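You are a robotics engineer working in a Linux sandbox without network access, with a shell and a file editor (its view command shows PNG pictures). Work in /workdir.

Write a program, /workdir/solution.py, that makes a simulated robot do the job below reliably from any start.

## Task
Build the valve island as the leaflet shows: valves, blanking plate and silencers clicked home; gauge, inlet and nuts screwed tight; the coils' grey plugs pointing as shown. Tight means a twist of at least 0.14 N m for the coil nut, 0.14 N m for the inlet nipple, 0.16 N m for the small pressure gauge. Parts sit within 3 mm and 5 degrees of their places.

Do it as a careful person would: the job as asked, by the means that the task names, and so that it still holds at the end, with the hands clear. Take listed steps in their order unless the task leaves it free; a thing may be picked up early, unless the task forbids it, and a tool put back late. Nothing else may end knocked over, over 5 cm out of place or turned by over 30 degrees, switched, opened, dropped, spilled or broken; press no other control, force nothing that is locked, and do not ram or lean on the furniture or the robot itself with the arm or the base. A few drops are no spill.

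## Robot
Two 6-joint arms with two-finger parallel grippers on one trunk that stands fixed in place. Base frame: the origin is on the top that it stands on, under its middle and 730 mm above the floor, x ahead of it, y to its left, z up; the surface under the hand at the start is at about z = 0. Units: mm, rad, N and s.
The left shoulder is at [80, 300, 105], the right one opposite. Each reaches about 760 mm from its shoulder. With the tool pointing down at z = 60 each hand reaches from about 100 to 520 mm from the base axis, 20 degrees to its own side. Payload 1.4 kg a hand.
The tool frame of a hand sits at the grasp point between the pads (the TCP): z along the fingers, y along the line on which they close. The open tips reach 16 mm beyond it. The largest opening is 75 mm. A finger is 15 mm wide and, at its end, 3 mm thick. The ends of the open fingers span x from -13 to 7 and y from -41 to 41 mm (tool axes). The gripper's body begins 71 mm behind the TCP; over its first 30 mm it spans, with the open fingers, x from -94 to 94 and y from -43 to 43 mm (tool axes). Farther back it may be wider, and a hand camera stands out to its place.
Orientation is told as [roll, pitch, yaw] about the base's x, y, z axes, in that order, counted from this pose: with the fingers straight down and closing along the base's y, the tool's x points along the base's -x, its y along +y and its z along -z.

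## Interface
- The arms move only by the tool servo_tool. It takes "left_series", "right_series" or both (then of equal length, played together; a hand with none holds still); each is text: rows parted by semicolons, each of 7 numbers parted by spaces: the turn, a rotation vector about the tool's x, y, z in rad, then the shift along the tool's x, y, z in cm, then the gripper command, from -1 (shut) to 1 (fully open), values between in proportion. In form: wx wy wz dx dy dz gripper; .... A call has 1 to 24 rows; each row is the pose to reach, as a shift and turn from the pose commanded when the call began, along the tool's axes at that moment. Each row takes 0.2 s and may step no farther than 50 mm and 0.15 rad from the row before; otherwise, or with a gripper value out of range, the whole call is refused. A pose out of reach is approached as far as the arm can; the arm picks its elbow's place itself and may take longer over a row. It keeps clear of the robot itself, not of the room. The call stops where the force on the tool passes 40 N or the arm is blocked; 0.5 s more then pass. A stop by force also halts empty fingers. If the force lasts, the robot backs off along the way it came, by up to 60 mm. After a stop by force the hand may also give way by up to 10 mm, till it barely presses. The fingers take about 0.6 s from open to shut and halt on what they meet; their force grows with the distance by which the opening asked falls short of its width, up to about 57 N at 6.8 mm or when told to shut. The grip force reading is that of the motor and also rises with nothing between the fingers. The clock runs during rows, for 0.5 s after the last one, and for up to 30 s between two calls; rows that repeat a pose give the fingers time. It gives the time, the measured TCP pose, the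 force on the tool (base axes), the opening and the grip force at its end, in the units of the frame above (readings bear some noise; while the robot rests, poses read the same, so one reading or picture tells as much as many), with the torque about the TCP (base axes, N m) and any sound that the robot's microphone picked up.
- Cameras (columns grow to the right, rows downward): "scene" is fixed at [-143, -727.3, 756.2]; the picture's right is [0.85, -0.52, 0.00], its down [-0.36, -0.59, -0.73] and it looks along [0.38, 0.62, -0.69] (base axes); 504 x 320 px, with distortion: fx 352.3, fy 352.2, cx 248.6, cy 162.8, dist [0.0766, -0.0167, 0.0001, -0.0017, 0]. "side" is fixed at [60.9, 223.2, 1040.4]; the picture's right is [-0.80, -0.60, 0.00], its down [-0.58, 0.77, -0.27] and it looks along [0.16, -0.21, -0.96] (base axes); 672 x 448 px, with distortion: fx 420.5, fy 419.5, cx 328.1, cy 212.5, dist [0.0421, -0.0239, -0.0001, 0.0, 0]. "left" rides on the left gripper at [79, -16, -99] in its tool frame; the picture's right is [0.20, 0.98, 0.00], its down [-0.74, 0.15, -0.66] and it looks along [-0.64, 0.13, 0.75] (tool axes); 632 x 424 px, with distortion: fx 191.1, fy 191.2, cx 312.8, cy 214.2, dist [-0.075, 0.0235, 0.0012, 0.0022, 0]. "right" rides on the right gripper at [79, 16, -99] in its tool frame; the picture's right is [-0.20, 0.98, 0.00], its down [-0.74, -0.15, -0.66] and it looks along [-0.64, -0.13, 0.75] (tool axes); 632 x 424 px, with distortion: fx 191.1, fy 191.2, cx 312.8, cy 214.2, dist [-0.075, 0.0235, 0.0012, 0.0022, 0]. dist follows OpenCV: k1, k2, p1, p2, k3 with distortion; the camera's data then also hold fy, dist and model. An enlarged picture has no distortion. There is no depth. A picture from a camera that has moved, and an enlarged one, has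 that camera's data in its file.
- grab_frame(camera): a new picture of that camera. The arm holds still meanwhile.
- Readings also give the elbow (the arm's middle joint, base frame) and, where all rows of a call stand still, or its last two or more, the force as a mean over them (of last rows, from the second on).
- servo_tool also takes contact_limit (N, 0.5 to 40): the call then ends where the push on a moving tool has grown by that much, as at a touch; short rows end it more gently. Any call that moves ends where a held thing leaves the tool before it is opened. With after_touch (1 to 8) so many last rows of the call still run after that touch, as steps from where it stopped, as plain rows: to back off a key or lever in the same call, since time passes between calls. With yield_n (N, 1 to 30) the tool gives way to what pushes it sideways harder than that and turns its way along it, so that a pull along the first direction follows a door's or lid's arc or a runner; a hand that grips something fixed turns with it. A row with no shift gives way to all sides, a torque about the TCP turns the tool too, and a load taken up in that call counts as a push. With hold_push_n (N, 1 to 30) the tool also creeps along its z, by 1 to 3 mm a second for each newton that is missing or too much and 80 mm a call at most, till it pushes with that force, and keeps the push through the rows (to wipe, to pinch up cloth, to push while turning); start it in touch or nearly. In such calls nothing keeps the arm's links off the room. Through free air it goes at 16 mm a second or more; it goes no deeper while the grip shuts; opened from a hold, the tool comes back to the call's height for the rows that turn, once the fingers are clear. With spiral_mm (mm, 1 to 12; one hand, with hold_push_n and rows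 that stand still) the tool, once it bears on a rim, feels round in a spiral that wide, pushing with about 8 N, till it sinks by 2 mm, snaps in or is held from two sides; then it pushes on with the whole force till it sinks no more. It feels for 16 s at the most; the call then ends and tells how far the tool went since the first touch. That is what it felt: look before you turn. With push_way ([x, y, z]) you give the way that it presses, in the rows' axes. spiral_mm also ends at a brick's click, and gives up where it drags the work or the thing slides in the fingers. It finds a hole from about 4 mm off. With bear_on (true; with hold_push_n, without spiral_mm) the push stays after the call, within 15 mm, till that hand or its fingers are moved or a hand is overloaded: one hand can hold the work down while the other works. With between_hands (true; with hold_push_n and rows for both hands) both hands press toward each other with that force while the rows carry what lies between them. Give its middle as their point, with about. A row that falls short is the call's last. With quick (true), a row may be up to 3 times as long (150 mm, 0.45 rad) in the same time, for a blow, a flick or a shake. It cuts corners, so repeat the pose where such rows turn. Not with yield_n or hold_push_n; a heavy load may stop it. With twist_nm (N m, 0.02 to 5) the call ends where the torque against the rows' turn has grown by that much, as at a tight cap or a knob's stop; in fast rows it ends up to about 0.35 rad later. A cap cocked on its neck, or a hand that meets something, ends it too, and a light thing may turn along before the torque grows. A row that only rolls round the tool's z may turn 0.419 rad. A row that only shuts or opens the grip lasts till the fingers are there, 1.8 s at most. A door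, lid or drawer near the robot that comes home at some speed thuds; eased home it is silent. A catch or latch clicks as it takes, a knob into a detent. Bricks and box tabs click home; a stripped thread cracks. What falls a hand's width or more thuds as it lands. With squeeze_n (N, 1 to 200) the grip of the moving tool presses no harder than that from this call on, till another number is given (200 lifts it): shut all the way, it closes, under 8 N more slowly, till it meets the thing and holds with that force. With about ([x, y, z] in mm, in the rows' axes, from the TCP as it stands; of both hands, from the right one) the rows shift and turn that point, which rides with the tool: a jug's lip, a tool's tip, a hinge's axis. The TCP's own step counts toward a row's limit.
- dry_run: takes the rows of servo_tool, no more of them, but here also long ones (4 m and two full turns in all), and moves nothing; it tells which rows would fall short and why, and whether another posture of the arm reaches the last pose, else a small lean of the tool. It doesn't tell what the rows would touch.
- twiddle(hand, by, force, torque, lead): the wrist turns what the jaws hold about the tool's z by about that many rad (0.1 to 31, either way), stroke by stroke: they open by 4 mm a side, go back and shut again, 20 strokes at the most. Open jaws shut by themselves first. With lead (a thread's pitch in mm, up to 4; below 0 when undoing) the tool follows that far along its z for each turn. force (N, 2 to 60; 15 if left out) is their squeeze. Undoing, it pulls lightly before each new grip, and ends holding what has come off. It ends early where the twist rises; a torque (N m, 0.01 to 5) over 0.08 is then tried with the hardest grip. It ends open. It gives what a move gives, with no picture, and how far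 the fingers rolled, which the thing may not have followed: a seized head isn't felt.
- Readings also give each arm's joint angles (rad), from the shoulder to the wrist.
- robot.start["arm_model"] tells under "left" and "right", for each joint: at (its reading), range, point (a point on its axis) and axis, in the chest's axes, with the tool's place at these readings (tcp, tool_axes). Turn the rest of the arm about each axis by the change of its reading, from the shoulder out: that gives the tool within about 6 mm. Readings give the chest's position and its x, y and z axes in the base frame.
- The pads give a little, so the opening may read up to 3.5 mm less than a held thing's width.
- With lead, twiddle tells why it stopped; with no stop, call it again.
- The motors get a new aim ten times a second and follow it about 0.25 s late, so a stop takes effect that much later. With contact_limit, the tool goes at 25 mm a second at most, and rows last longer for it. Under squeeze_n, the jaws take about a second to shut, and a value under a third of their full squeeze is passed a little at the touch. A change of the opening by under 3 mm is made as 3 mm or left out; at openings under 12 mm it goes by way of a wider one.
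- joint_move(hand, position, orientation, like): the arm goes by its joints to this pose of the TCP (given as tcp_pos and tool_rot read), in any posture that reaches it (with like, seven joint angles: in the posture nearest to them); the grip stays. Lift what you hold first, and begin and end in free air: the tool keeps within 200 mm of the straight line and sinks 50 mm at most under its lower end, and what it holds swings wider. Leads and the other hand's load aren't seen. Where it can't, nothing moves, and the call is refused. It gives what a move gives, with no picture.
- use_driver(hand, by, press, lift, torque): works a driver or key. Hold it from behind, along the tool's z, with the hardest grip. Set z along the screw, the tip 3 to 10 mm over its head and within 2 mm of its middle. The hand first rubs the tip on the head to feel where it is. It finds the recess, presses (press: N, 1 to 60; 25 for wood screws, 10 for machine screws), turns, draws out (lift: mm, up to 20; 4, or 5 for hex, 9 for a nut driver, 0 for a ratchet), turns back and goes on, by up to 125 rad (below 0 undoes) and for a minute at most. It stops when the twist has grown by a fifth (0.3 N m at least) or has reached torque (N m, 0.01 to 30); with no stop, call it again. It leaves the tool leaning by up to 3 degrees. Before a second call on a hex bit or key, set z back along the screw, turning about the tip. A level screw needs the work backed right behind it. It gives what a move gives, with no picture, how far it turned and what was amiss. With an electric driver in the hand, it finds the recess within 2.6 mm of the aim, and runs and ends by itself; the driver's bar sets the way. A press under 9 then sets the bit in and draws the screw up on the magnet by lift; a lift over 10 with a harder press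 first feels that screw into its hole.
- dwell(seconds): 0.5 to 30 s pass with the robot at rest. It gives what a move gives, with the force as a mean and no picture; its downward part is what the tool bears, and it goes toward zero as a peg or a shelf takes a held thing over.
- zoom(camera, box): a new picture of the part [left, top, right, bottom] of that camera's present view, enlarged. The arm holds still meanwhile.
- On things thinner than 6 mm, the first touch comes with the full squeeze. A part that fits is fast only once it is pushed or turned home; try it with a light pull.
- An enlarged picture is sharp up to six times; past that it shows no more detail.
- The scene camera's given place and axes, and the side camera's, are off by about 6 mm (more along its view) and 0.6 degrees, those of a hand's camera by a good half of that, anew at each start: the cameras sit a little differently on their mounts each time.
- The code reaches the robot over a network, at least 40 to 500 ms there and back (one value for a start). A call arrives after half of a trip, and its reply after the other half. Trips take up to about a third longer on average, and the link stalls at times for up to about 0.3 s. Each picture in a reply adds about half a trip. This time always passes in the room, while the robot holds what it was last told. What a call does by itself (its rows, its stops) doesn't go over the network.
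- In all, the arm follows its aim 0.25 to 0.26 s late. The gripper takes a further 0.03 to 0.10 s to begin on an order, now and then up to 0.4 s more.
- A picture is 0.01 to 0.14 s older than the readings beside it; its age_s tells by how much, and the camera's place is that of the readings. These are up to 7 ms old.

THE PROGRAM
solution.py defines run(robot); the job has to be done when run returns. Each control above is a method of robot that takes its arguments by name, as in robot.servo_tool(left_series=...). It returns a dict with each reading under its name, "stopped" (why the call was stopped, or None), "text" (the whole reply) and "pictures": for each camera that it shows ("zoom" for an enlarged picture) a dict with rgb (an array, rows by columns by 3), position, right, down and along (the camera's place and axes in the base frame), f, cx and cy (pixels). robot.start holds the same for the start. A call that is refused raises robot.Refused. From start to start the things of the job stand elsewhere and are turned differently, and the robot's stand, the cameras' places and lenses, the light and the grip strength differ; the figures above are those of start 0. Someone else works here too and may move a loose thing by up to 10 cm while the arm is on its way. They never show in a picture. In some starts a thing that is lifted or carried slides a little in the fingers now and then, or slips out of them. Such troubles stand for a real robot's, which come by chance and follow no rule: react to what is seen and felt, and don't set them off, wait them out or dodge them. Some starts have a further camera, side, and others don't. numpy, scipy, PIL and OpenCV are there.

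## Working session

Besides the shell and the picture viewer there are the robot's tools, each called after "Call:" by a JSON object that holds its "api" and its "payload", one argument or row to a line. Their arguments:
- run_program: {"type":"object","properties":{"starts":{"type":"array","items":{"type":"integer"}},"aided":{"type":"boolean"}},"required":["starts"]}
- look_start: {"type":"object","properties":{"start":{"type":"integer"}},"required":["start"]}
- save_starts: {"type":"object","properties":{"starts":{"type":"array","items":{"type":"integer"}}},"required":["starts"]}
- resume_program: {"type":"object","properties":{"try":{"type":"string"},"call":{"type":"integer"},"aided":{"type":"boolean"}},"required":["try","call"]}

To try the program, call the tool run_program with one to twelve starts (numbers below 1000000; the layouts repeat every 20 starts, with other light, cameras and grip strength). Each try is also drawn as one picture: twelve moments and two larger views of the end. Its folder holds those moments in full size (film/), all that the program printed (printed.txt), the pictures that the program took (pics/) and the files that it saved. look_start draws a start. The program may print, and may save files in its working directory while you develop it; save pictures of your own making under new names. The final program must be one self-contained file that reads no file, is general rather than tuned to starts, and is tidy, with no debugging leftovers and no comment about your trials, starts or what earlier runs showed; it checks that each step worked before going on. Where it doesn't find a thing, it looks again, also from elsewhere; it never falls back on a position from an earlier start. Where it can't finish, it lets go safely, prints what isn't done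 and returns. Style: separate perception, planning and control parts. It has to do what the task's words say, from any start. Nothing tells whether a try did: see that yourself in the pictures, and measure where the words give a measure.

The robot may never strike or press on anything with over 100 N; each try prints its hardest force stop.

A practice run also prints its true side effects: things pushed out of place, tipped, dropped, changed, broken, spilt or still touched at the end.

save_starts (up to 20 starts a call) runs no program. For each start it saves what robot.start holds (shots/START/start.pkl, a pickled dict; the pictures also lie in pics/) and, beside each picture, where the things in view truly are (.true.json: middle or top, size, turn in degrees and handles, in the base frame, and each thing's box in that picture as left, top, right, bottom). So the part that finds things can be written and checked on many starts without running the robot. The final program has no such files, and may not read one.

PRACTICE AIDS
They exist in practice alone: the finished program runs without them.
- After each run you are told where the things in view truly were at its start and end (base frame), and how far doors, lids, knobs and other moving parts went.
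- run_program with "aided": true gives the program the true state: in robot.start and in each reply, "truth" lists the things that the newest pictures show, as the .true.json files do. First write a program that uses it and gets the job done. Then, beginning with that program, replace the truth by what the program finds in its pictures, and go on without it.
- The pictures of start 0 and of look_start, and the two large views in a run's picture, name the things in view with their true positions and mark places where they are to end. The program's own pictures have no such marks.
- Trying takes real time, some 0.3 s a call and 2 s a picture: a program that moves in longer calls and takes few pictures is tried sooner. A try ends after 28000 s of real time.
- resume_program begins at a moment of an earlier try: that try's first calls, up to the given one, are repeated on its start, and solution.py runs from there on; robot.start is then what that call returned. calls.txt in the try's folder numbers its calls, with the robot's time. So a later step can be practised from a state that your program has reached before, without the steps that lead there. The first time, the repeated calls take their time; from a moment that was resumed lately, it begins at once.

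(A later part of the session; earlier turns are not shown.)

```bash
cd /workdir && cat src/30_pictures.py src/35_calibration.py
```

```text
# ======================================================================================
# Perception: pictures, and how well a model at a pose agrees with them
# ======================================================================================

# Colour clusters: material, share, then the mean and the spread of log(red / green),
# log(blue / green) and log brightness, with the table's colour brought to TABLE_COLOUR.
TABLE_COLOUR = np.array([84.0, 102.0, 83.0])
PALETTE = [
    (TABLE, 0.97, -0.18, -0.19, 4.58, 0.021, 0.025, 0.17),
    (TABLE, 0.02, -0.19, -0.20, 4.30, 0.025, 0.029, 0.26),
    (TABLE, 0.01, -0.03, -0.16, 4.05, 0.065, 0.070, 0.28),
    (WOOD, 0.95, 0.16, -0.40, 4.86, 0.023, 0.029, 0.16),
    (WOOD, 0.05, 0.18, -0.45, 4.45, 0.023, 0.036, 0.25),
    (ALU, 0.64, 0.03, -0.13, 5.01, 0.022, 0.032, 0.20),
    (ALU, 0.19, 0.05, -0.19, 4.55, 0.029, 0.035, 0.25),
    (ALU, 0.17, -0.02, -0.06, 5.31, 0.037, 0.037, 0.14),
    (WHITE, 0.85, -0.01, -0.08, 5.17, 0.031, 0.036, 0.18),
    (WHITE, 0.15, 0.03, -0.13, 4.59, 0.031, 0.046, 0.34),
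    (GREY, 0.76, -0.02, -0.04, 4.75, 0.020, 0.025, 0.24),
    (GREY, 0.13, 0.04, -0.13, 4.17, 0.034, 0.049, 0.43),
    (GREY, 0.11, 0.11, -0.27, 3.82, 0.026, 0.059, 0.23),
    (BLACK, 0.43, 0.03, -0.08, 3.39, 0.040, 0.050, 0.43),
    (BLACK, 0.34, -0.01, -0.02, 4.27, 0.022, 0.029, 0.22),
    (BLACK, 0.24, 0.19, -0.35, 3.38, 0.043, 0.091, 0.50),
    (BRASS, 0.42, 0.21, -0.82, 4.33, 0.021, 0.055, 0.23),
    (BRASS, 0.34, 0.38, -1.18, 3.97, 0.031, 0.090, 0.19),
    (BRASS, 0.15, 0.15, -0.65, 4.79, 0.037, 0.075, 0.23),
    (BRASS, 0.09, 0.26, -0.92, 3.94, 0.069, 0.084, 0.29),
    (RED, 0.40, 1.37, -0.29, 3.50, 0.085, 0.059, 0.23),
    (RED, 0.37, 1.28, -0.23, 3.84, 0.089, 0.036, 0.17),
    (RED, 0.23, 1.05, -0.17, 4.29, 0.067, 0.029, 0.22),
    (BLUE, 0.45, -0.62, 0.56, 4.04, 0.111, 0.049, 0.28),
    (BLUE, 0.42, -0.49, 0.52, 4.57, 0.059, 0.073, 0.17),
    (BLUE, 0.13, -0.22, 0.32, 3.76, 0.114, 0.098, 0.56),
    (GREEN, 0.38, -0.90, -0.68, 3.95, 0.075, 0.046, 0.21),
    (GREEN, 0.33, -0.68, -0.54, 4.35, 0.052, 0.041, 0.16),
    (GREEN, 0.28, -0.46, -0.81, 3.37, 0.196, 0.094, 0.34),
]
ODD_COLOUR = -1.5          # log density granted to any colour in the background
EDGE_CHANCE = 0.35         # match that a model's edge finds where there is none


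def colour_features(rgb):
    red, green, blue = np.moveaxis(np.log(np.asarray(rgb, np.float32) + 8), -1, 0)
    return np.stack([red - green, blue - green, (red + green + blue) / 3], -1)


class Palette:
    """Looks up each material's log density for a colour."""

    LOW, STEP = np.array([-1.5, -1.9, 2.0]), np.array([0.025, 0.03, 0.12])
    SIZE = (140, 100, 34)

    def __init__(self):
        axes = [low + step * np.arange(size)
                for low, step, size in zip(self.LOW, self.STEP, self.SIZE)]
        density = np.full((STEEL + 1, *self.SIZE), 1e-9, np.float32)
        for material, share, *numbers in PALETTE:
            for part, widening in ((0.95, 1.25), (0.05, 3.0)):
                bells = [np.exp(-0.5 * ((axis - mean) / spread) ** 2) / (2.5 * spread) for
                         axis, mean, spread in zip(axes, numbers[:3], widening * np.array(numbers[3:]))]
                density[material] += part * share * np.einsum("i,j,k", *bells)
        self.density = np.log(density).reshape(STEEL + 1, -1)

    def odds(self, codes, materials, behind):
        """From -1 to 1: how much the colours speak for the materials, against what may be behind."""
        other = np.full(codes.shape, ODD_COLOUR, np.float32)
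        for ground in (TABLE, WOOD):
            other = np.where(materials == ground, other, np.maximum(other, self.density[ground, codes]))
        other = np.where(behind == TABLE, other, np.maximum(other, self.density[behind, codes]))
        return np.clip((self.density[materials, codes] - other) / 3, -1, 1) * (materials != STEEL)

    def codes(self, rgb):
        cells = np.rint((colour_features(rgb) - self.LOW) / self.STEP).astype(np.int32)
        return np.ravel_multi_index(np.moveaxis(cells, -1, 0), self.SIZE, mode="clip").astype(np.int32)


COLOURS = Palette()


def white_balance(images):
    """Channel gains that bring the commonest greenish colour, the table's, to TABLE_COLOUR."""
    pixels = np.concatenate([cv2.blur(image, (5, 5))[::5, ::5].reshape(-1, 3) for image in images])
    features, middle = colour_features(pixels), colour_features(TABLE_COLOUR)
    for reach in (0.17, 0.12, 0.08, 0.06):
        near = (norm(features[:, :2] - middle[:2]) < reach) & (features[:, 2] > 4.0)
        if not near.any():
            return np.ones(3)
        middle = np.median(features[near], 0)
    return TABLE_COLOUR / np.median(pixels[near], 0)


class Picture:
    """An undistorted picture, its camera's pose and what stands in front of the scene."""

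    def __init__(self, data, camera, gains):
        self.rgb, self.camera, self.gains = data["rgb"], camera, gains
        self.focal, self.centre = data["f"], np.array([data["cx"], data["cy"]])
        self.size = np.array(self.rgb.shape[1::-1])
        self.in_front = []                                  # (shape, pose in the camera's frame)
        self.behind = np.full(self.rgb.shape[:2], TABLE, np.uint8)

    @cached_property
    def smooth(self):
        return cv2.GaussianBlur(self.rgb.astype(np.float32), (0, 0), 0.8)

    @cached_property
    def codes(self):
        return COLOURS.codes(self.smooth * self.gains.astype(np.float32))

    @cached_property
    def open(self):
        mask = np.ones(self.rgb.shape[:2], np.uint8)
        for shape, place in self.in_front:
            for solid in shape.solids:
                self.paint(mask, carry(place, solid.corners), 0, 0.5)
        return mask > 0

    def pixels(self, local):
        return local[..., :2] / np.maximum(local[..., 2:], 5) * self.focal + self.centre

    def holds(self, pixels, border=1):
        return ((pixels >= border) & (pixels < self.size - 1 - border)).all(-1)

    def paint(self, image, corners, value, grown):
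        """Fills the outline of a convex piece, given in the camera's frame."""
        ahead, back = corners[corners[:, 2] > 10], corners[corners[:, 2] <= 10]
        if len(ahead):
            share = (ahead[:, None, 2:] - 10) / (ahead[:, None, 2:] - back[:, 2:])
            cuts = (ahead[:, None] + share * (back - ahead[:, None])).reshape(-1, 3)
            outline = cv2.convexHull(np.rint(self.pixels(np.r_[ahead, cuts])).astype(np.int32))
            cv2.fillConvexPoly(image, outline, value)
            width = int(2 * grown * self.focal / ahead[:, 2].mean())
            cv2.polylines(image, [outline], True, value, max(width, 1))

    def expect(self, things):
        """Notes the known things, whose colours then don't speak for anything else."""
        self.behind[:] = TABLE
        pieces = [(carry(inverse(self.camera) @ place, solid.corners), solid.material)
                  for shape, place in things for solid in shape.solids
                  if solid.material not in (WOOD, STEEL)]
        for corners, material in sorted(pieces, key=lambda piece: -norm(piece[0].mean(0))):
            self.paint(self.behind, corners, material, 1.5)

    def evidence(self, local, materials):
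        """For points in the camera's frame: from -1 to 1 for their material; and if seen."""
        pixels = self.pixels(local)
        column, row = np.moveaxis(np.rint(pixels.clip(0, self.size - 1)).astype(np.int32), -1, 0)
        seen = self.holds(pixels) & self.open[row, column] & (local[..., 2] > 20)
        return seen * COLOURS.odds(self.codes[row, column], materials, self.behind[row, column]), seen

    def edges_across(self, pixels, normals, reach):
        """Along each normal: where the picture has edges, and how clear they are (0 to 1)."""
        step = max(0.7, reach / 14)
        offsets = np.arange(-int(reach / step) - 2, int(reach / step) + 3) * step
        line = pixels[:, None] + offsets[:, None] * normals[:, None]
        aside = 1.5 * normals[:, None, ::-1] * [-1, 1]
        profile = sum(cv2.remap(self.smooth, (line + k * aside).astype(np.float32), None,
                                cv2.INTER_LINEAR, borderMode=cv2.BORDER_REPLICATE)
                      for k in (-1, 0, 1)) / 3
        slope = (profile[:, 2:] - profile[:, :-2]) / (2 * min(step, 1.5))
        level = cv2.blur(profile, (5, 1))[:, 2:-2] + 25
        before, here, after = (norm(part / level)
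                               for part in (slope[:, :-2], slope[:, 1:-1], slope[:, 2:]))
        peak = (here > before) & (here >= after)
        lean = (before - after) / np.minimum(before - 2 * here + after, -1e-9)
        return offsets[2:-2] + 0.5 * step * lean * peak, peak * here ** 2 / (here ** 2 + 0.04 ** 2)


def colour_support(shape, places, picture, distance):
    """For each pose: the area (mm^2 at that distance) with the right colours, and all that is seen."""
    points, materials, areas = shape.looks
    local = inverse(picture.camera) @ places
    eyes = inverse(local)[:, :3, 3] - shape.centre
    sight = (eyes @ shape.SIGHTS.T).argmax(1)
    odds, seen = picture.evidence(carry(local, points[sight]), materials[sight])
    area = areas[sight] * (distance / norm(eyes)) ** 2
    return odds.mean(1) * area, (seen & (materials[sight] != STEEL)).mean(1) * area


class EdgeMatch:
    """The edges of a shape at a pose beside those of a picture, linear in a change of pose."""

    def __init__(self, shape, place, picture, width, others):
        local = inverse(picture.camera) @ place
        shown = shape.visible_edges(inverse(local)[:3, 3])
        points = carry(local, shape.points[shown])
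        seen = (points[:, 2] > 20) & picture.holds(picture.pixels(points), 2)
        nearby = [(other, inverse(picture.camera) @ at) for other, at in others]
        for other, at in picture.in_front + nearby:
            back = inverse(at)
            seen[seen] = ~other.hides(carry(back, points[seen]), back[:3, 3], 0.7)
        self.shown, points = shown[seen], points[seen]
        self.length = 0.0
        if len(points) < 4:
            return
        pixels, scale = picture.pixels(points), picture.focal / points[:, 2]
        ahead = points + 0.01 * shape.tangents[self.shown] @ local[:3, :3].T
        along = (picture.pixels(ahead) - pixels) / 0.01
        normals = unit(along)[:, ::-1] * [-1, 1]
        self.weights = shape.lengths[self.shown] * np.clip(norm(along) / scale, 0, 1)
        self.length = self.weights.sum()
        self.width = max(1.0, width * np.median(scale))
        self.offsets, self.clarity = picture.edges_across(pixels, normals, 2.5 * self.width)
        slant = -(normals * points[:, :2]).sum(1) / points[:, 2]
        self.pull = np.c_[normals, slant] * scale[:, None] @ local[:3, :3]
        self.rates = np.c_[self.pull, np.cross(shape.points[self.shown], self.pull)]

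    def after(self, step):
        """Each point's distance from its best edge, and the match with it."""
        errors = self.offsets - (self.rates @ step)[:, None]
        match = self.clarity * np.exp(-0.5 * (errors / self.width) ** 2)
        best = np.arange(len(match)), match.argmax(1)
        return errors[best], match[best]

    def equations(self, step):
        errors, match = self.after(step)
        weighted = self.rates.T * (match * self.weights / (4 * self.width ** 2))
        return weighted @ self.rates, weighted @ errors, match @ self.weights


@dataclass
class Fit:
    place: np.ndarray
    matched: float = 0.0                     # mm of the model's edges that the pictures show
    length: float = 0.0                      # mm that they should show
    information: np.ndarray = None
    slack: list = field(default_factory=list)
    colour: float = 0.0                      # from -1 to 1: how well the colours agree
    score: float = 0.0                       # all evidence for it, in mm^2

    @property
    def share(self):
        return self.matched / max(self.length, 1e-6)


def information(shift_spread, turn_spread):
    spread = np.r_[np.broadcast_to(shift_spread, 3), np.broadcast_to(turn_spread, 3)]
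    return np.diag(1.0 / spread ** 2)


def fit_edges(shape, start, pictures, widths, prior, others=(), expected=None):
    """Draws the shape's edges onto the pictures', from ever narrower bands (mm).

    Of several pictures each may be a little off by itself, as the joints have play."""
    expected = start if expected is None else expected
    play = information(0.8, 0.004) if len(pictures) > 1 else information(1e-3, 1e-5)
    fit = Fit(start, information=prior, slack=[np.zeros(6) for _ in pictures])
    for width in widths:
        matches = [(EdgeMatch(shape, fit.place @ as_pose(slack), picture, width, others), slack)
                   for picture, slack in zip(pictures, fit.slack)]
        matches = [(match, slack, slack.copy()) for match, slack in matches if match.length]
        step, departure = np.zeros(6), between(expected, fit.place)
        for _ in range(5):
            fit.information, push, fit.matched = prior.copy(), -prior @ (departure + step), 0.0
            terms = []
            for match, slack, first in matches:
                stiffness, pull, matched = match.equations(step + slack - first)
                give, own = np.linalg.inv(stiffness + play), pull - play @ slack
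                fit.information += stiffness - stiffness @ give @ stiffness
                push += pull - stiffness @ give @ own
                fit.matched += matched
                terms.append((slack, give, own, stiffness))
            change = np.linalg.solve(fit.information, push)
            step += change
            for slack, give, own, stiffness in terms:
                slack += give @ (own - stiffness @ change)
        fit.place, fit.length = fit.place @ as_pose(step), sum(m[0].length for m in matches)
    return fit


def climb(shape, seeds, pictures, rounds, spread, rng, penalty=None):
    """Improves the poses by random steps, for their colours, and keeps the best unlike ones."""
    distances = [np.median(norm(carry(seeds, [shape.centre])[:, 0] - picture.camera[:3, 3]))
                 for picture in pictures]
    centred = pose(position=shape.centre)
    for kept, tries, size in rounds:
        steps = rng.normal(size=(len(seeds), tries, 6)) * np.repeat(spread, 3) * size
        steps[:, 0] = 0
        steps[:, 1:tries // 2, 3:] = 0
        trials = (seeds[:, None] @ centred @ as_pose(steps) @ inverse(centred)).reshape(-1, 4, 4)
        scores = np.mean([colour_support(shape, trials, picture, distance)[0]
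                          for picture, distance in zip(pictures, distances)], 0)
        scores = (scores - penalty(trials) if penalty else scores).reshape(-1, tries)
        seeds = trials[np.arange(len(seeds)) * tries + scores.argmax(1)]
        order = np.argsort(-scores.max(1))
        seeds, scores = seeds[order], scores.max(1)[order]
        chosen = shape.unlike(seeds, 2.5 * spread[0] * size + 1, kept)
        seeds, scores = seeds[chosen], scores[chosen]
    return seeds, scores
# ======================================================================================
# Perception: calibration of the arms and their cameras
# ======================================================================================

def find_mount(pictures, given_mount):
    """Where the camera sits on the hand, from pictures of the fingers: (picture, gap), ..."""
    prior, tool = information(4.0, 0.006), inverse(given_mount)
    views = [(finger_outline(gap), Picture(picture.data, np.eye(4), picture.gains))
             for picture, gap in pictures]
    starts = [tool @ shift(x, y, z) for x, z in ((0, 0), (3, 3), (-3, -3), (4, -4), (-4, 4))
              for y in (-4, 0, 4)]
    fit = max((fit_edges(views[0][0], start, [views[0][1]], (3, 1.5, 0.7, 0.3), prior, expected=tool)
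               for start in starts), key=lambda fit: fit.share)
    for shape, picture in views[1:]:
        fit = fit_edges(shape, fit.place, [picture], (1, 0.5, 0.3), fit.information)
    return inverse(fit.place) if fit.share > 0.35 else given_mount


@dataclass
class Sighting:
    arm: object
    joints: np.ndarray
    thing: object
    seen: np.ndarray                  # the thing's pose in the camera's frame
    weight: np.ndarray                # turns an error of that pose into standard deviations


class Calibration:
    """Finds the arms' errors that let all sightings of things on the table agree.

    For each arm: the joints' zeros, the camera's mount, and the tool's offset at the start."""

    PLAY = np.array([3, 1.5, 1.5, 2, 3, 3]) * 1e-3
    SPREAD = np.r_[0.015, 0.012, 0.02, 0.05, 0.03, 0.03, 0.5, 0.5, 1.5, [0.003] * 3, 3, 1.5, 3]

    def __init__(self, arms):
        self.arms, self.sightings = arms, []
        self.mounts = np.array([arm.mount for arm in arms])
        self.values = np.zeros((len(arms), len(self.SPREAD)))

    def add(self, picture, thing, fit):
        arm = picture.arm
        seen = inverse(picture.camera) @ fit.place
        wobble = between(arm.tool_at(picture.joints) @ arm.mount @ seen,
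                         arm.tool_at(picture.joints + np.diag(self.PLAY)) @ arm.mount @ seen)
        spread = (4 * np.linalg.inv(fit.information) + wobble.T @ wobble
                  + np.linalg.inv(information(0.3, 0.001)))
        weight = np.linalg.inv(np.linalg.cholesky(spread))
        self.sightings.append(Sighting(arm, picture.joints, thing, seen, weight))

    def unpack(self, values):
        own, places = values[:self.values.size].reshape(self.values.shape), values[self.values.size:]
        feet = np.array([arm.base + offset - arm.start_rates @ zeros
                         for arm, zeros, offset in zip(self.arms, own[:, :6], own[:, 12:])])
        return own[:, :6], self.mounts @ as_pose(own[:, 6:12]), feet, on_table(*places.reshape(-1, 3).T)

    def solve(self):
        """Updates the arms and the things; returns how well each sighting fits, from 0 to 1."""
        things = list(dict.fromkeys(sighting.thing for sighting in self.sightings))
        arm_of = np.array([self.arms.index(sighting.arm) for sighting in self.sightings])
        thing_of = np.array([things.index(sighting.thing) for sighting in self.sightings])
        joints, seen, weights = (np.array([getattr(sighting, name) for sighting in self.sightings])
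                                 for name in ("joints", "seen", "weight"))
        firmness = np.r_[np.tile(self.SPREAD ** -2, len(self.arms)), np.full(3 * len(things), 1e-12)]

        def errors(values):
            zeros, mounts, feet, places = self.unpack(values)
            found = forward(feet[arm_of], joints + zeros[arm_of]) @ mounts[arm_of] @ seen
            return (weights @ between(found, places[thing_of])[..., None])[..., 0]

        values = np.concatenate([*self.values,
                                 *[[*thing.place[:2, 3], yaw_of(thing.place)] for thing in things]])
        for scale in (1e3, 100, 30, 15, 15, 15):
            now = errors(values)
            trust = 1 / (1 + (now ** 2).sum(1) / scale)
            rates = np.array([(errors(values + 1e-5 * change) - now).ravel() / 1e-5
                              for change in np.eye(len(values))])
            trusted = rates * np.repeat(trust, 6)
            values = values - np.linalg.solve(trusted @ rates.T + np.diag(firmness),
                                              trusted @ now.ravel() + firmness * values)
        self.values = values[:self.values.size].reshape(self.values.shape)
        *own, places = self.unpack(values)
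        for arm, zeros, mount, foot in zip(self.arms, *own):
            arm.errors, arm.mount, arm.foot = zeros, mount, foot
        for thing, place in zip(things, places):
            thing.place = place
        return trust
```

```bash
cd /workdir && cat src/40_finding.py src/50_space.py src/60_arm.py
```

```text
# ======================================================================================
# Perception: finding the table, the boards, the leaflet and the manifold
# ======================================================================================

RANDOM = np.random.default_rng(0)


def grid_of(*axes):
    return np.stack(np.meshgrid(*axes, indexing="ij"), -1)


def haloed(shape, width):
    """The shape's big pieces with a strip of bare table round them."""
    (x0, y0, _), (x1, y1, _) = shape.corners.min(0) - width, shape.corners.max(0) + width
    return Shape([solid for solid in shape.solids if solid.radius > 50]
                 + [prism(TABLE, rectangle(x0, x1, y0, y1), -1, 0)], spacing=100)


def find_flat(shape, seeds, pictures, turns=(0,)):
    """The best fit of a big thing that stands on the table near one of the seeds."""
    def lifted(places):
        return shape.radius * ((places[:, 2, 3] / 15) ** 2 + (tilt_of(places) / 0.06) ** 2)

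    rounds = [(80, 2, 1), (20, 24, 1), (6, 60, 0.5), (3, 100, 0.25)]
    places, _ = climb(HALOS[shape], seeds, pictures, rounds, (10, 0.06), RANDOM, lifted)
    fits = [fit_edges(shape, place @ turn(Z, angle), pictures, (10, 6, 3, 1.5, 0.7), information(30, 0.1))
            for place in places for angle in turns]
    return max(fits, key=lambda fit: fit.matched - EDGE_CHANCE * fit.length)


HALOS = {shape: haloed(shape, 20) for shape in (MANIFOLD, VALVE_BOARD, FITTINGS_BOARD, LEAFLET)}


def seeds_on_table(xs, ys, yaws):
    return on_table(*grid_of(xs, ys, yaws).reshape(-1, 3).T)


def find_manifold(picture, near=None):
    """Anywhere between the arms, or near where it is thought to be."""
    if near is None:
        seeds = seeds_on_table(np.arange(170, 431, 30), np.arange(-190, 131, 30), circle_steps(20)[:10])
        fit = find_flat(MANIFOLD, seeds, [picture], (0, np.pi))
    else:
        fit = fit_edges(MANIFOLD, near, [picture], (6, 3, 1.5, 0.7), information(30, 0.1))
        if fit.share < 0.7:
            seeds = near @ as_pose(RANDOM.normal(size=(100, 6)) * [15, 15, 5, 0.02, 0.02, 0.05])
            fit = max(fit, find_flat(MANIFOLD, seeds, [picture]), key=lambda fit: fit.share)
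    return fit_edges(MANIFOLD, fit.place, [picture], (0.7, 0.4), information(30, 0.1))


def levelled(place):
    return on_table(*place[:2, 3], yaw_of(place))


def find_board(side, pictures):
    seeds = seeds_on_table(np.arange(220, 441, 30), side * np.arange(160, 501, 30), (-0.2, 0, 0.2))
    fits = {shape: find_flat(shape, seeds, pictures) for shape in (VALVE_BOARD, FITTINGS_BOARD)}
    shape = max(fits, key=lambda shape: fits[shape].matched - 0.5 * fits[shape].length)
    return Thing(shape, levelled(fits[shape].place)) if fits[shape].share > 0.5 else None


def find_leaflet(pictures):
    seeds = seeds_on_table(np.arange(380, 621, 30), np.arange(-240, 201, 40), (-0.15, 0, 0.15))
    fit = find_flat(LEAFLET, seeds, pictures)
    return Thing(LEAFLET, levelled(fit.place)) if fit.share > 0.45 else None


def find_table(boards, pictures):
    """The table's pose, told by the middle of its far edge; the boards lie about its middle."""
    x, y, _ = np.mean([board.place[:3, 3] for board in boards], 0)
    start, prior = shift(x + TABLE_DEPTH / 2 - 10, y + 20, 0), information([20, 20, 2], [0.003, 0.003, 0.01])
    fits = [fit_edges(TABLE_TOP, start @ shift(0, aside, 0), pictures, (12, 8, 4, 3), prior, expected=start)
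            for aside in (-20, 0, 20)]
    return Thing(TABLE_TOP, levelled(max(fits, key=lambda fit: fit.share).place))


# ======================================================================================
# Perception: finding the parts
# ======================================================================================

def best_views(pictures, point, radius, count, others=()):
    """Sharp pictures of a point from unlike sides."""
    around = point + radius * np.r_[np.eye(3), -np.eye(3)[:2], np.zeros((1, 3))]
    sights, worth = np.array([unit(picture.camera[:3, 3] - point) for picture in pictures]), []
    for picture in pictures:
        local = carry(inverse(picture.camera), around)
        _, seen = picture.evidence(local, np.full(len(around), STEEL))
        for shape, place in others:
            back = inverse(place)
            seen &= ~shape.hides(carry(back, around), carry(back, picture.camera[:3, 3]), -3)
        worth.append((seen.mean() > 0.6) * seen.mean() ** 2 * picture.focal / norm(local[-1]))
    worth, chosen = np.array(worth), []
    while len(chosen) < count and worth.max() > 0:
        chosen.append(worth.argmax())
        worth = worth * np.minimum(norm(sights - sights[chosen[-1]]) / 0.6, 1)
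    return [pictures[index] for index in chosen]


def support_gap(shape, places, ground):
    """How far the shape floats above the ground; below 0 when it sinks in."""
    points = carry(places, shape.outline)
    return (points[..., 2] - ground.height(points)).min(-1)


def judge(shape, fit, pictures):
    """Adds the colours' verdict to a fit of edges."""
    distances = [norm(picture.camera[:3, 3] - carry(fit.place, shape.centre)) for picture in pictures]
    right, seen = np.sum([colour_support(shape, fit.place[None], picture, distance)
                          for picture, distance in zip(pictures, distances)], 0)[:, 0]
    fit.colour = right / max(seen, 1.0)
    fit.score = (right + 10 * (fit.matched - EDGE_CHANCE * fit.length)) / len(pictures)
    return fit


def fit_part(kind, starts, pictures, others=(), widths=(2.5, 1.3, 0.7), twins=True):
    """The best fit from these poses, and from the look-alike turns of that one."""
    def fit(start, bands):
        found = fit_edges(kind.shape, start, pictures, bands, information(5, 0.15), others)
        return judge(kind.shape, found, pictures)

    best = max((fit(start, widths) for start in starts), key=lambda fit: fit.score)
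    if twins and kind.twins:
        turned = [best.place, *[best.place @ twin for twin in kind.twins]]
        best = max((fit(start, (1.3, *widths[-1:] * 2)) for start in turned), key=lambda fit: fit.score)
    return best


@cache
def attitudes(kind):
    """The turns in which a kind may be found: at rest, or leaning."""
    period = 2 * np.pi / min(kind.shape.folds, 12)
    ups = [*kind.ups, *(up for up in sphere_points(26 * min(kind.shape.folds, 3))
                        if np.arctan2(up[1], up[0]) % (2 * np.pi) < period)]
    turns = (turn(Z, circle_steps(12)) @ np.array([aligning(up, Z) for up in ups])[:, None]).reshape(-1, 4, 4)
    turns = turns @ inverse(shift(*kind.shape.centre))
    return turns[kind.shape.unlike(turns, 0.2 * kind.shape.radius, 400)]


def search_part(kind, spot, pictures, ground, others=()):
    """The best fit of a kind, in any attitude, that lies about a spot of the table."""
    def unlikely(places):
        floating = np.abs(support_gap(shape, places, ground))
        return shape.radius * np.clip(floating - 3, 0, 12)

    shape = kind.shape
    seeds = moved(attitudes(kind), [*spot[:2], 0])
    seeds = moved(seeds, -support_gap(shape, seeds, ground)[:, None] * Z)
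    rounds = [(40, 8, 1.6), (14, 24, 1), (7, 50, 0.6), (4, 60, 0.3)]
    places, scores = climb(shape, seeds, pictures, rounds, (3.5, 0.15), RANDOM, unlikely)
    if scores[0] < 0.25 * shape.looks[2].mean():
        return Fit(places[0])
    return fit_part(kind, places, pictures, others)


def believable(fit):
    return fit.colour > 0.3 and fit.share > 0.42 and fit.colour + 2 * fit.share > 1.55


class ColourMap:
    """For each cell of the table: how much the pictures speak for each material above it."""

    CELL = 4.0

    def __init__(self, pictures, ground, low, high):
        self.cells = grid_of(*[np.arange(a, b, self.CELL) for a, b in zip(low, high)], [0.0])[:, :, 0]
        self.cells[..., 2] = ground.height(self.cells)
        self.levels = {height: self.gather(pictures, height) for height in (4, 10, 24)}

    def gather(self, pictures, height):
        points = (self.cells + height * Z).reshape(-1, 3)
        sums, counts = np.zeros((STEEL, len(points))), np.zeros(len(points))
        for picture in pictures:
            local = carry(inverse(picture.camera), points)
            inside = np.flatnonzero(picture.holds(picture.pixels(local)) & (local[:, 2] > 20))
            odds, seen = picture.evidence(local[inside], np.arange(STEEL)[:, None])
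            sums[:, inside] += odds
            counts[inside] += seen
        self.views = counts.reshape(self.cells.shape[:2])
        return (sums / np.maximum(counts, 1.5)).reshape(STEEL, *self.cells.shape[:2])

    def peaks(self, materials, count):
        """The spots where these materials show most."""
        odds = np.max([cv2.GaussianBlur(self.levels[height][material], (0, 0), 1.2)
                       for height in (10, 24) for material in materials], 0)
        odds = cv2.GaussianBlur(odds, (0, 0), 1.0) - 9 * (self.cells[..., 2] > 45)
        tops = (odds == cv2.dilate(odds, np.ones((7, 7)))) & (odds > -0.35)
        return self.cells[tops][np.argsort(-odds[tops])[:count]]

    def clutter(self):
        """The cells that show neither table nor board."""
        bare = self.levels[4][[TABLE, WOOD]].max(0)
        return self.cells[(bare < -0.1) & (self.cells[..., 2] <= BOARD_TOP + 1)]


def overlap(first, second):
    """The share of the smaller thing that lies within the other."""
    small, big = sorted((first, second), key=lambda thing: thing.shape.radius)
    if norm(small.centre - big.centre) > small.shape.radius + big.shape.radius:
        return 0.0
    points = small.shape.centre + 0.7 * (small.shape.outline - small.shape.centre)
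    return (big.shape.depth(carry(inverse(big.place) @ small.place, points)) > -1).mean()


def find_parts(wanted, pictures, colours, ground, known):
    """The best fits for the wanted {kind: number} that keep out of the known things."""
    found = []
    for kind, number in wanted.items():
        for spot in colours.peaks(kind.colours, 2 * number + 2 + 8 * (BLACK in kind.colours)):
            taken = [thing for thing, fit in found if fit.share > 0.6 and fit.colour > 0.65]
            if any(thing.shape.depth(carry(inverse(thing.place), [spot + 10 * Z]))[0] > 0
                   for thing in [*known, *taken] if thing.kind):
                continue
            near = [thing for thing in [*known, *taken] if norm(thing.centre - spot) < thing.shape.radius + 60]
            views = best_views(pictures, spot + 12 * Z, 12, 4, near)
            fit = views and search_part(kind, spot, views, ground, near)
            if fit and believable(fit):
                found.append((Thing(kind.shape, fit.place, kind), fit))
    chosen = []
    for thing, fit in sorted(found, key=lambda pair: -pair[1].score * pair[1].share ** 2):
        if (sum(other.kind is thing.kind for other in chosen) < wanted[thing.kind]
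                and all(overlap(thing, other) < 0.2 for other in [*known, *chosen] if other.kind)):
            chosen.append(thing)
    return chosen, found
# ======================================================================================
# Planning: free space, paths and viewpoints
# ======================================================================================

class Relief:
    """The heights of what stands on the table, for asking how clear of it points are."""

    CELL, CORNER, SIZE = 1.5, np.array([-150.0, -780.0]), (620, 1040)
    RADII = (0, 1.5, 3, 4.5, 7.5, 12, 21, 45)

    def __init__(self, things):
        heights = np.zeros(self.SIZE, np.float32)
        for shape, place in things:
            for solid in shape.solids:
                self.raise_to(heights, solid, place)
        self.layers = [heights]
        for inner, outer in zip(self.RADII, self.RADII[1:]):
            width = 2 * round((outer - inner) / self.CELL) + 1
            brush = cv2.getStructuringElement(cv2.MORPH_ELLIPSE, (width, width))
            self.layers.append(cv2.dilate(self.layers[-1], brush))
        self.layers = np.array(self.layers).reshape(len(self.RADII), -1)

    def cells(self, points):
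        return np.rint((points[..., :2] - self.CORNER) / self.CELL).astype(np.int32).clip(
            0, np.array(self.SIZE) - 1)

    def raise_to(self, heights, solid, place):
        cells = self.cells(carry(place, solid.corners))
        (x0, y0), (x1, y1) = cells.min(0), cells.max(0) + 1
        grid = np.moveaxis(np.mgrid[x0:x1, y0:y1], 0, -1) * self.CELL + self.CORNER
        top, bottom = np.full(grid.shape[:2], np.inf), np.full(grid.shape[:2], -np.inf)
        for *normal, offset in solid.planes @ inverse(place):
            level = (0.5 * np.hypot(*normal[:2]) - offset - grid @ normal[:2]) / (normal[2] or 1e-9)
            top, bottom = (np.minimum(top, level), bottom) if normal[2] >= 0 else (top, np.maximum(bottom, level))
        patch = heights[x0:x1, y0:y1]
        patch[:] = np.where(top >= bottom, np.maximum(patch, top), patch)

    def height(self, points, layer=0):
        cells = self.cells(points)
        return self.layers[layer][cells[..., 0] * self.SIZE[1] + cells[..., 1]]

    def clearance(self, points):
        """The least clearance within each set of points, up to 21 mm; below 0 when inside."""
        cells = self.cells(points)
        index = cells[..., 0] * self.SIZE[1] + cells[..., 1]
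        over = [(points[..., 2] - layer[index]).min(-1) for layer in self.layers[:-1]]
        sideways = [np.maximum(gap, radius) for gap, radius in zip(over[1:], self.RADII)]
        return np.min([over[0], *sideways], 0).clip(None, self.RADII[-2])


@cache
def hand_points(gap, side):
    """Points on the fingers' ends, on the rest of the hand, and the hand's corners."""
    shape = hand_shape(gap, side)
    ends = np.r_[Shape(finger_solids(gap), spacing=4.0).points, shape.corners]
    rest = np.r_[shape.points, shape.corners, shape.surface(120)[0]]
    return ends[ends[:, 2] > -14], rest[rest[:, 2] <= -14], shape.corners


def distance_to_rod(points, start, end):
    span, points = (end - start)[..., None, :], points - start[..., None, :]
    share = ((points * span).sum(-1) / (span * span).sum(-1)).clip(0, 1)
    return norm(points - share[..., None] * span).min(-1)


def limbs_clear(arm, joints, gap, relief):
    """Whether the limbs keep off the room, and the hand off its own arm."""
    frames = link_frames(arm.foot, joints)
    shoulder, elbow, wrist, knuckle = (frame[..., :3, 3] for frame in frames[:4])
    limbs = np.stack([knuckle, knuckle - 60 * frames[3][..., :3, 0], wrist, elbow,
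                      (wrist + elbow) / 2, (shoulder + elbow) / 2], -2)
    hand = carry(frames[-1], hand_points(int(np.ceil(gap)), arm.side)[2])
    return (((limbs[..., 2] - relief.height(limbs, -1)).min(-1) > 50)
            & (distance_to_rod(hand, shoulder, elbow) > 60)
            & (distance_to_rod(hand, arm.foot, arm.foot + SHOULDER * Z) > 80))


def room_for(arm, joints, gap, relief, load=None):
    """The clearance of the fingers' ends, and of the rest of the hand with the load's points."""
    ends, rest, _ = hand_points(int(np.ceil(gap)), arm.side)
    tools = arm.tool_at(joints)
    rest = relief.clearance(carry(tools, rest if load is None else np.r_[rest, load]))
    return (relief.clearance(carry(tools, ends)),
            np.where(limbs_clear(arm, joints, gap, relief), rest, np.minimum(rest, -10)))


def folded(heading):
    """A posture with the hand high and near the arm's foot."""
    return np.array([heading, -0.3, 1.6, 1.45, 0.0, 0.0])


def plan_path(arm, goal, relief, load=None):
    """Joints from the arm's aim to the goal, by way of higher postures where needed."""
    def detour(joints, kind, size):
        if kind == "raise":
            return joints + size * np.array([0, -0.55, -0.15, 0, 0, 0])
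        return joints + size * (folded(joints[0]) - joints) * [1, 1, 1, 1, 1, 0]

    def room(path):
        return np.minimum(*room_for(arm, path, arm.gap, relief, load))

    start, best = arm.aim, (-np.inf, None)
    at_start, at_goal = room(np.array([start, goal]))
    ways = [("raise", 0), ("raise", 0.25), ("raise", 0.5), ("fold", 0.5), ("raise", 1), ("fold", 1)]
    for first, second in sorted(np.ndindex(len(ways), len(ways)), key=sum):
        corners = np.array([start, detour(start, *ways[first]), detour(goal, *ways[second]), goal])
        corners[1:3] = corners[1:3].clip(JOINT_LOW + 0.03, JOINT_HIGH - 0.03)
        path = np.concatenate([np.linspace(a, b, 2 + int(np.abs(b - a).max() / 0.04))
                               for a, b in zip(corners, corners[1:])])
        travelled = np.r_[0, np.cumsum(np.abs(np.diff(path, axis=0)) @ [400, 400, 400, 240, 170, 100])]
        needed = np.minimum.reduce([np.full(len(path), 20.0), at_start - 1 + travelled / 10,
                                    at_goal - 1 + (travelled[-1] - travelled) / 10])
        spare = (room(path) - needed).min()
        if spare > best[0]:
            best = spare, path
        if spare >= 0:
            break
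    return best[1] if best[0] > -8 else None


def viewpoints(arm, target, distance, relief, slants=(0.3, 0.6, 0.9), load=None):
    """Clear postures whose camera sees the target past the fingers, and the lines of sight."""
    sights = np.array([turn(Z, bearing)[:3, :3] @ [np.sin(slant), 0, np.cos(slant)]
                       for slant in slants for bearing in circle_steps(12)])
    looking = np.array([aligning(Z, -sight) for sight in sights])
    looking[:, :3, 3] = target + distance * sights
    cameras = (looking[:, None, None] @ turn(Z, circle_steps(16))[:, None]
               @ turn(X, [-0.2, -0.55]))
    joints = arm.joints_for(cameras.reshape(-1, 4, 4) @ inverse(arm.mount))
    sights = np.repeat(sights, 32, 0)
    fine = joint_margin(joints) > 0.1
    joints, sights = joints[fine], sights[fine]
    fine = tilt_of(arm.tool_at(joints) @ TOOL_DOWN) < 1.15
    joints, sights = joints[fine], sights[fine]
    fine = np.minimum(*room_for(arm, joints, arm.gap, relief, load)) >= 20
    return joints[fine], sights[fine]
# ======================================================================================
# Control: one arm
# ======================================================================================

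OPEN = 75.0
SHAKE = np.array([6, 16, 15, 11, 11, 9]) * 1e-3        # frees each joint from its friction
FADE = (1, 1, -0.85, -0.85, 0.7, 0.7, -0.55, -0.55, 0.4, 0.4, -0.25, -0.25, 0, 0)


def camera_pose(data):
    left, _, right = np.linalg.svd(np.array([data["right"], data["down"], data["along"]]).T)
    return pose(left @ right, data["position"])


class Arm:
    """Joint values are as the motors read them; poses are true ones, as far as calibrated."""

    def __init__(self, robot, hand):
        self.robot, self.hand = robot, hand
        self.side = 1 if hand == "left" else -1
        self.base = self.foot = np.array([60.0, 300.0 * self.side, 0.0])
        self.note(robot.start)
        self.start_rates = jacobian(self.base, self.joints)[:3]
        self.aim, self.opening = self.joints.copy(), OPEN
        self.lens = robot.start["pictures"][hand]
        self.given_mount = inverse(forward(self.base, self.joints)) @ camera_pose(self.lens)
        self.mount, self.errors = self.given_mount, np.zeros(6)
        self.gains = white_balance([self.lens["rgb"]])

    def note(self, reply):
        def reading(name):
            return np.array(reply[f"{self.hand}_{name}"], float)
        rotation = Rotation.from_euler("xyz", reading("tool_rot")).as_matrix()
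        self.joints = backward(self.base, pose(rotation, reading("tcp_pos")) @ TOOL_DOWN)
        self.gap, self.force = float(reading("finger_gap")), reading("contact_force")
        self.reply = reply
        return reply

    @property
    def tool(self):
        return self.tool_at(self.joints)

    def tool_at(self, joints):
        return forward(self.foot, joints + self.errors)

    def joints_for(self, tools):
        return backward(self.foot, tools) - self.errors

    def play(self, rows, **options):
        """Sends joint aims, one for each fifth of a second."""
        rows = np.clip(rows, JOINT_LOW, JOINT_HIGH)
        for first in range(0, len(rows), 24):
            part = rows[first:first + 24]
            steps = between(forward(self.foot, self.aim), forward(self.foot, part))
            grip = np.full(len(part), self.opening / OPEN * 2 - 1)
            text = "; ".join(" ".join(f"{number:.5f}" for number in row)
                             for row in np.c_[steps[:, 3:], steps[:, :3] / 10, grip])
            reply = self.note(self.robot.servo_tool(**{f"{self.hand}_series": text}, **options))
            if "out of reach" in reply["text"]:
                reply["stopped"] = "out of reach"
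            if reply["stopped"]:
                self.take_up()
                break
            self.aim = part[-1].copy()
        return reply

    def take_up(self):
        """Makes the pose that the arm has reached its aim."""
        reply = self.reply
        self.aim = self.joints.copy()
        with suppress(self.robot.Refused):
            self.note(self.robot.joint_move(
                hand=self.hand, position=list(reply[f"{self.hand}_tcp_pos"]),
                orientation=list(reply[f"{self.hand}_tool_rot"])))

    def follow(self, path, pace=35.0, hold=1, **options):
        """Goes along a dense path of joints at `pace` mm a row, easing in and out."""
        path = np.vstack([self.aim, path])
        tools = forward(self.foot, path)
        steps = between(tools[:-1], tools[1:])
        cost = np.maximum(norm(steps[:, :3]) / pace, norm(steps[:, 3:]) / min(0.135, pace / 120))
        marks = np.r_[0, np.cumsum(cost + 1e-9)]
        count = int(np.ceil(marks[-1] + 1.5))
        speeds = np.minimum(1, np.minimum(np.arange(1, count + 1) / 2, np.arange(count, 0, -1) / 3))
        rows = np.array([np.interp(speeds.cumsum() / speeds.sum() * marks[-1], marks, column)
                         for column in path.T]).T
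        return self.play(np.vstack([rows] + [rows[-1]] * hold), **options)

    def swing(self, joints, **options):
        return self.follow(np.linspace(self.aim, joints, 30), **options)

    def slide(self, tool, pace=12.0, **options):
        """Moves the aim along a straight line."""
        start = self.tool_at(self.aim)
        line = start @ as_pose(np.linspace(0, 1, 12)[:, None] * between(start, tool))
        path = self.joints_for(line)
        return self.follow(path[np.isfinite(path).all(1)], pace, **options)

    def shake(self, size=1.0):
        """Rocks the joints about their aim, ever less, so that they come to rest close to it."""
        return self.play(self.aim + size * np.outer(FADE, SHAKE))

    def set_opening(self, opening, **options):
        self.opening = float(np.clip(opening, 0, OPEN))
        return self.play([self.aim] * 2, **options)

    def shoot(self, point=None, span=60.0):
        """A picture of `span` mm to each side of a point, or of all that the camera sees."""
        camera = self.tool @ self.mount
        width, height = self.lens["rgb"].shape[1::-1]
        box = (130, 0, 490, 240)
        if point is not None:
            local = carry(inverse(camera), point)
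            slope = local[:2] / max(local[2], 20)
            bend = 1 + np.polyval([self.lens["dist"][1], self.lens["dist"][0], 0], min(slope @ slope, 2))
            middle = slope * bend * self.lens["f"] + [self.lens["cx"], self.lens["cy"]]
            half = np.clip(span * self.lens["f"] * norm(local) / max(local[2], 20) ** 2, 36, 200)
            half = np.array([1.5, 1]) * 2 * round(half / 2)
            middle = np.rint(middle).clip(half, [width, height] - half)
            box = (*(middle - half), *(middle + half))
        data = self.robot.zoom(camera=self.hand, box=[int(edge) for edge in box])["pictures"]["zoom"]
        picture = Picture(data, camera, self.gains)
        picture.arm, picture.joints, picture.data = self, self.joints.copy(), data
        return picture
```

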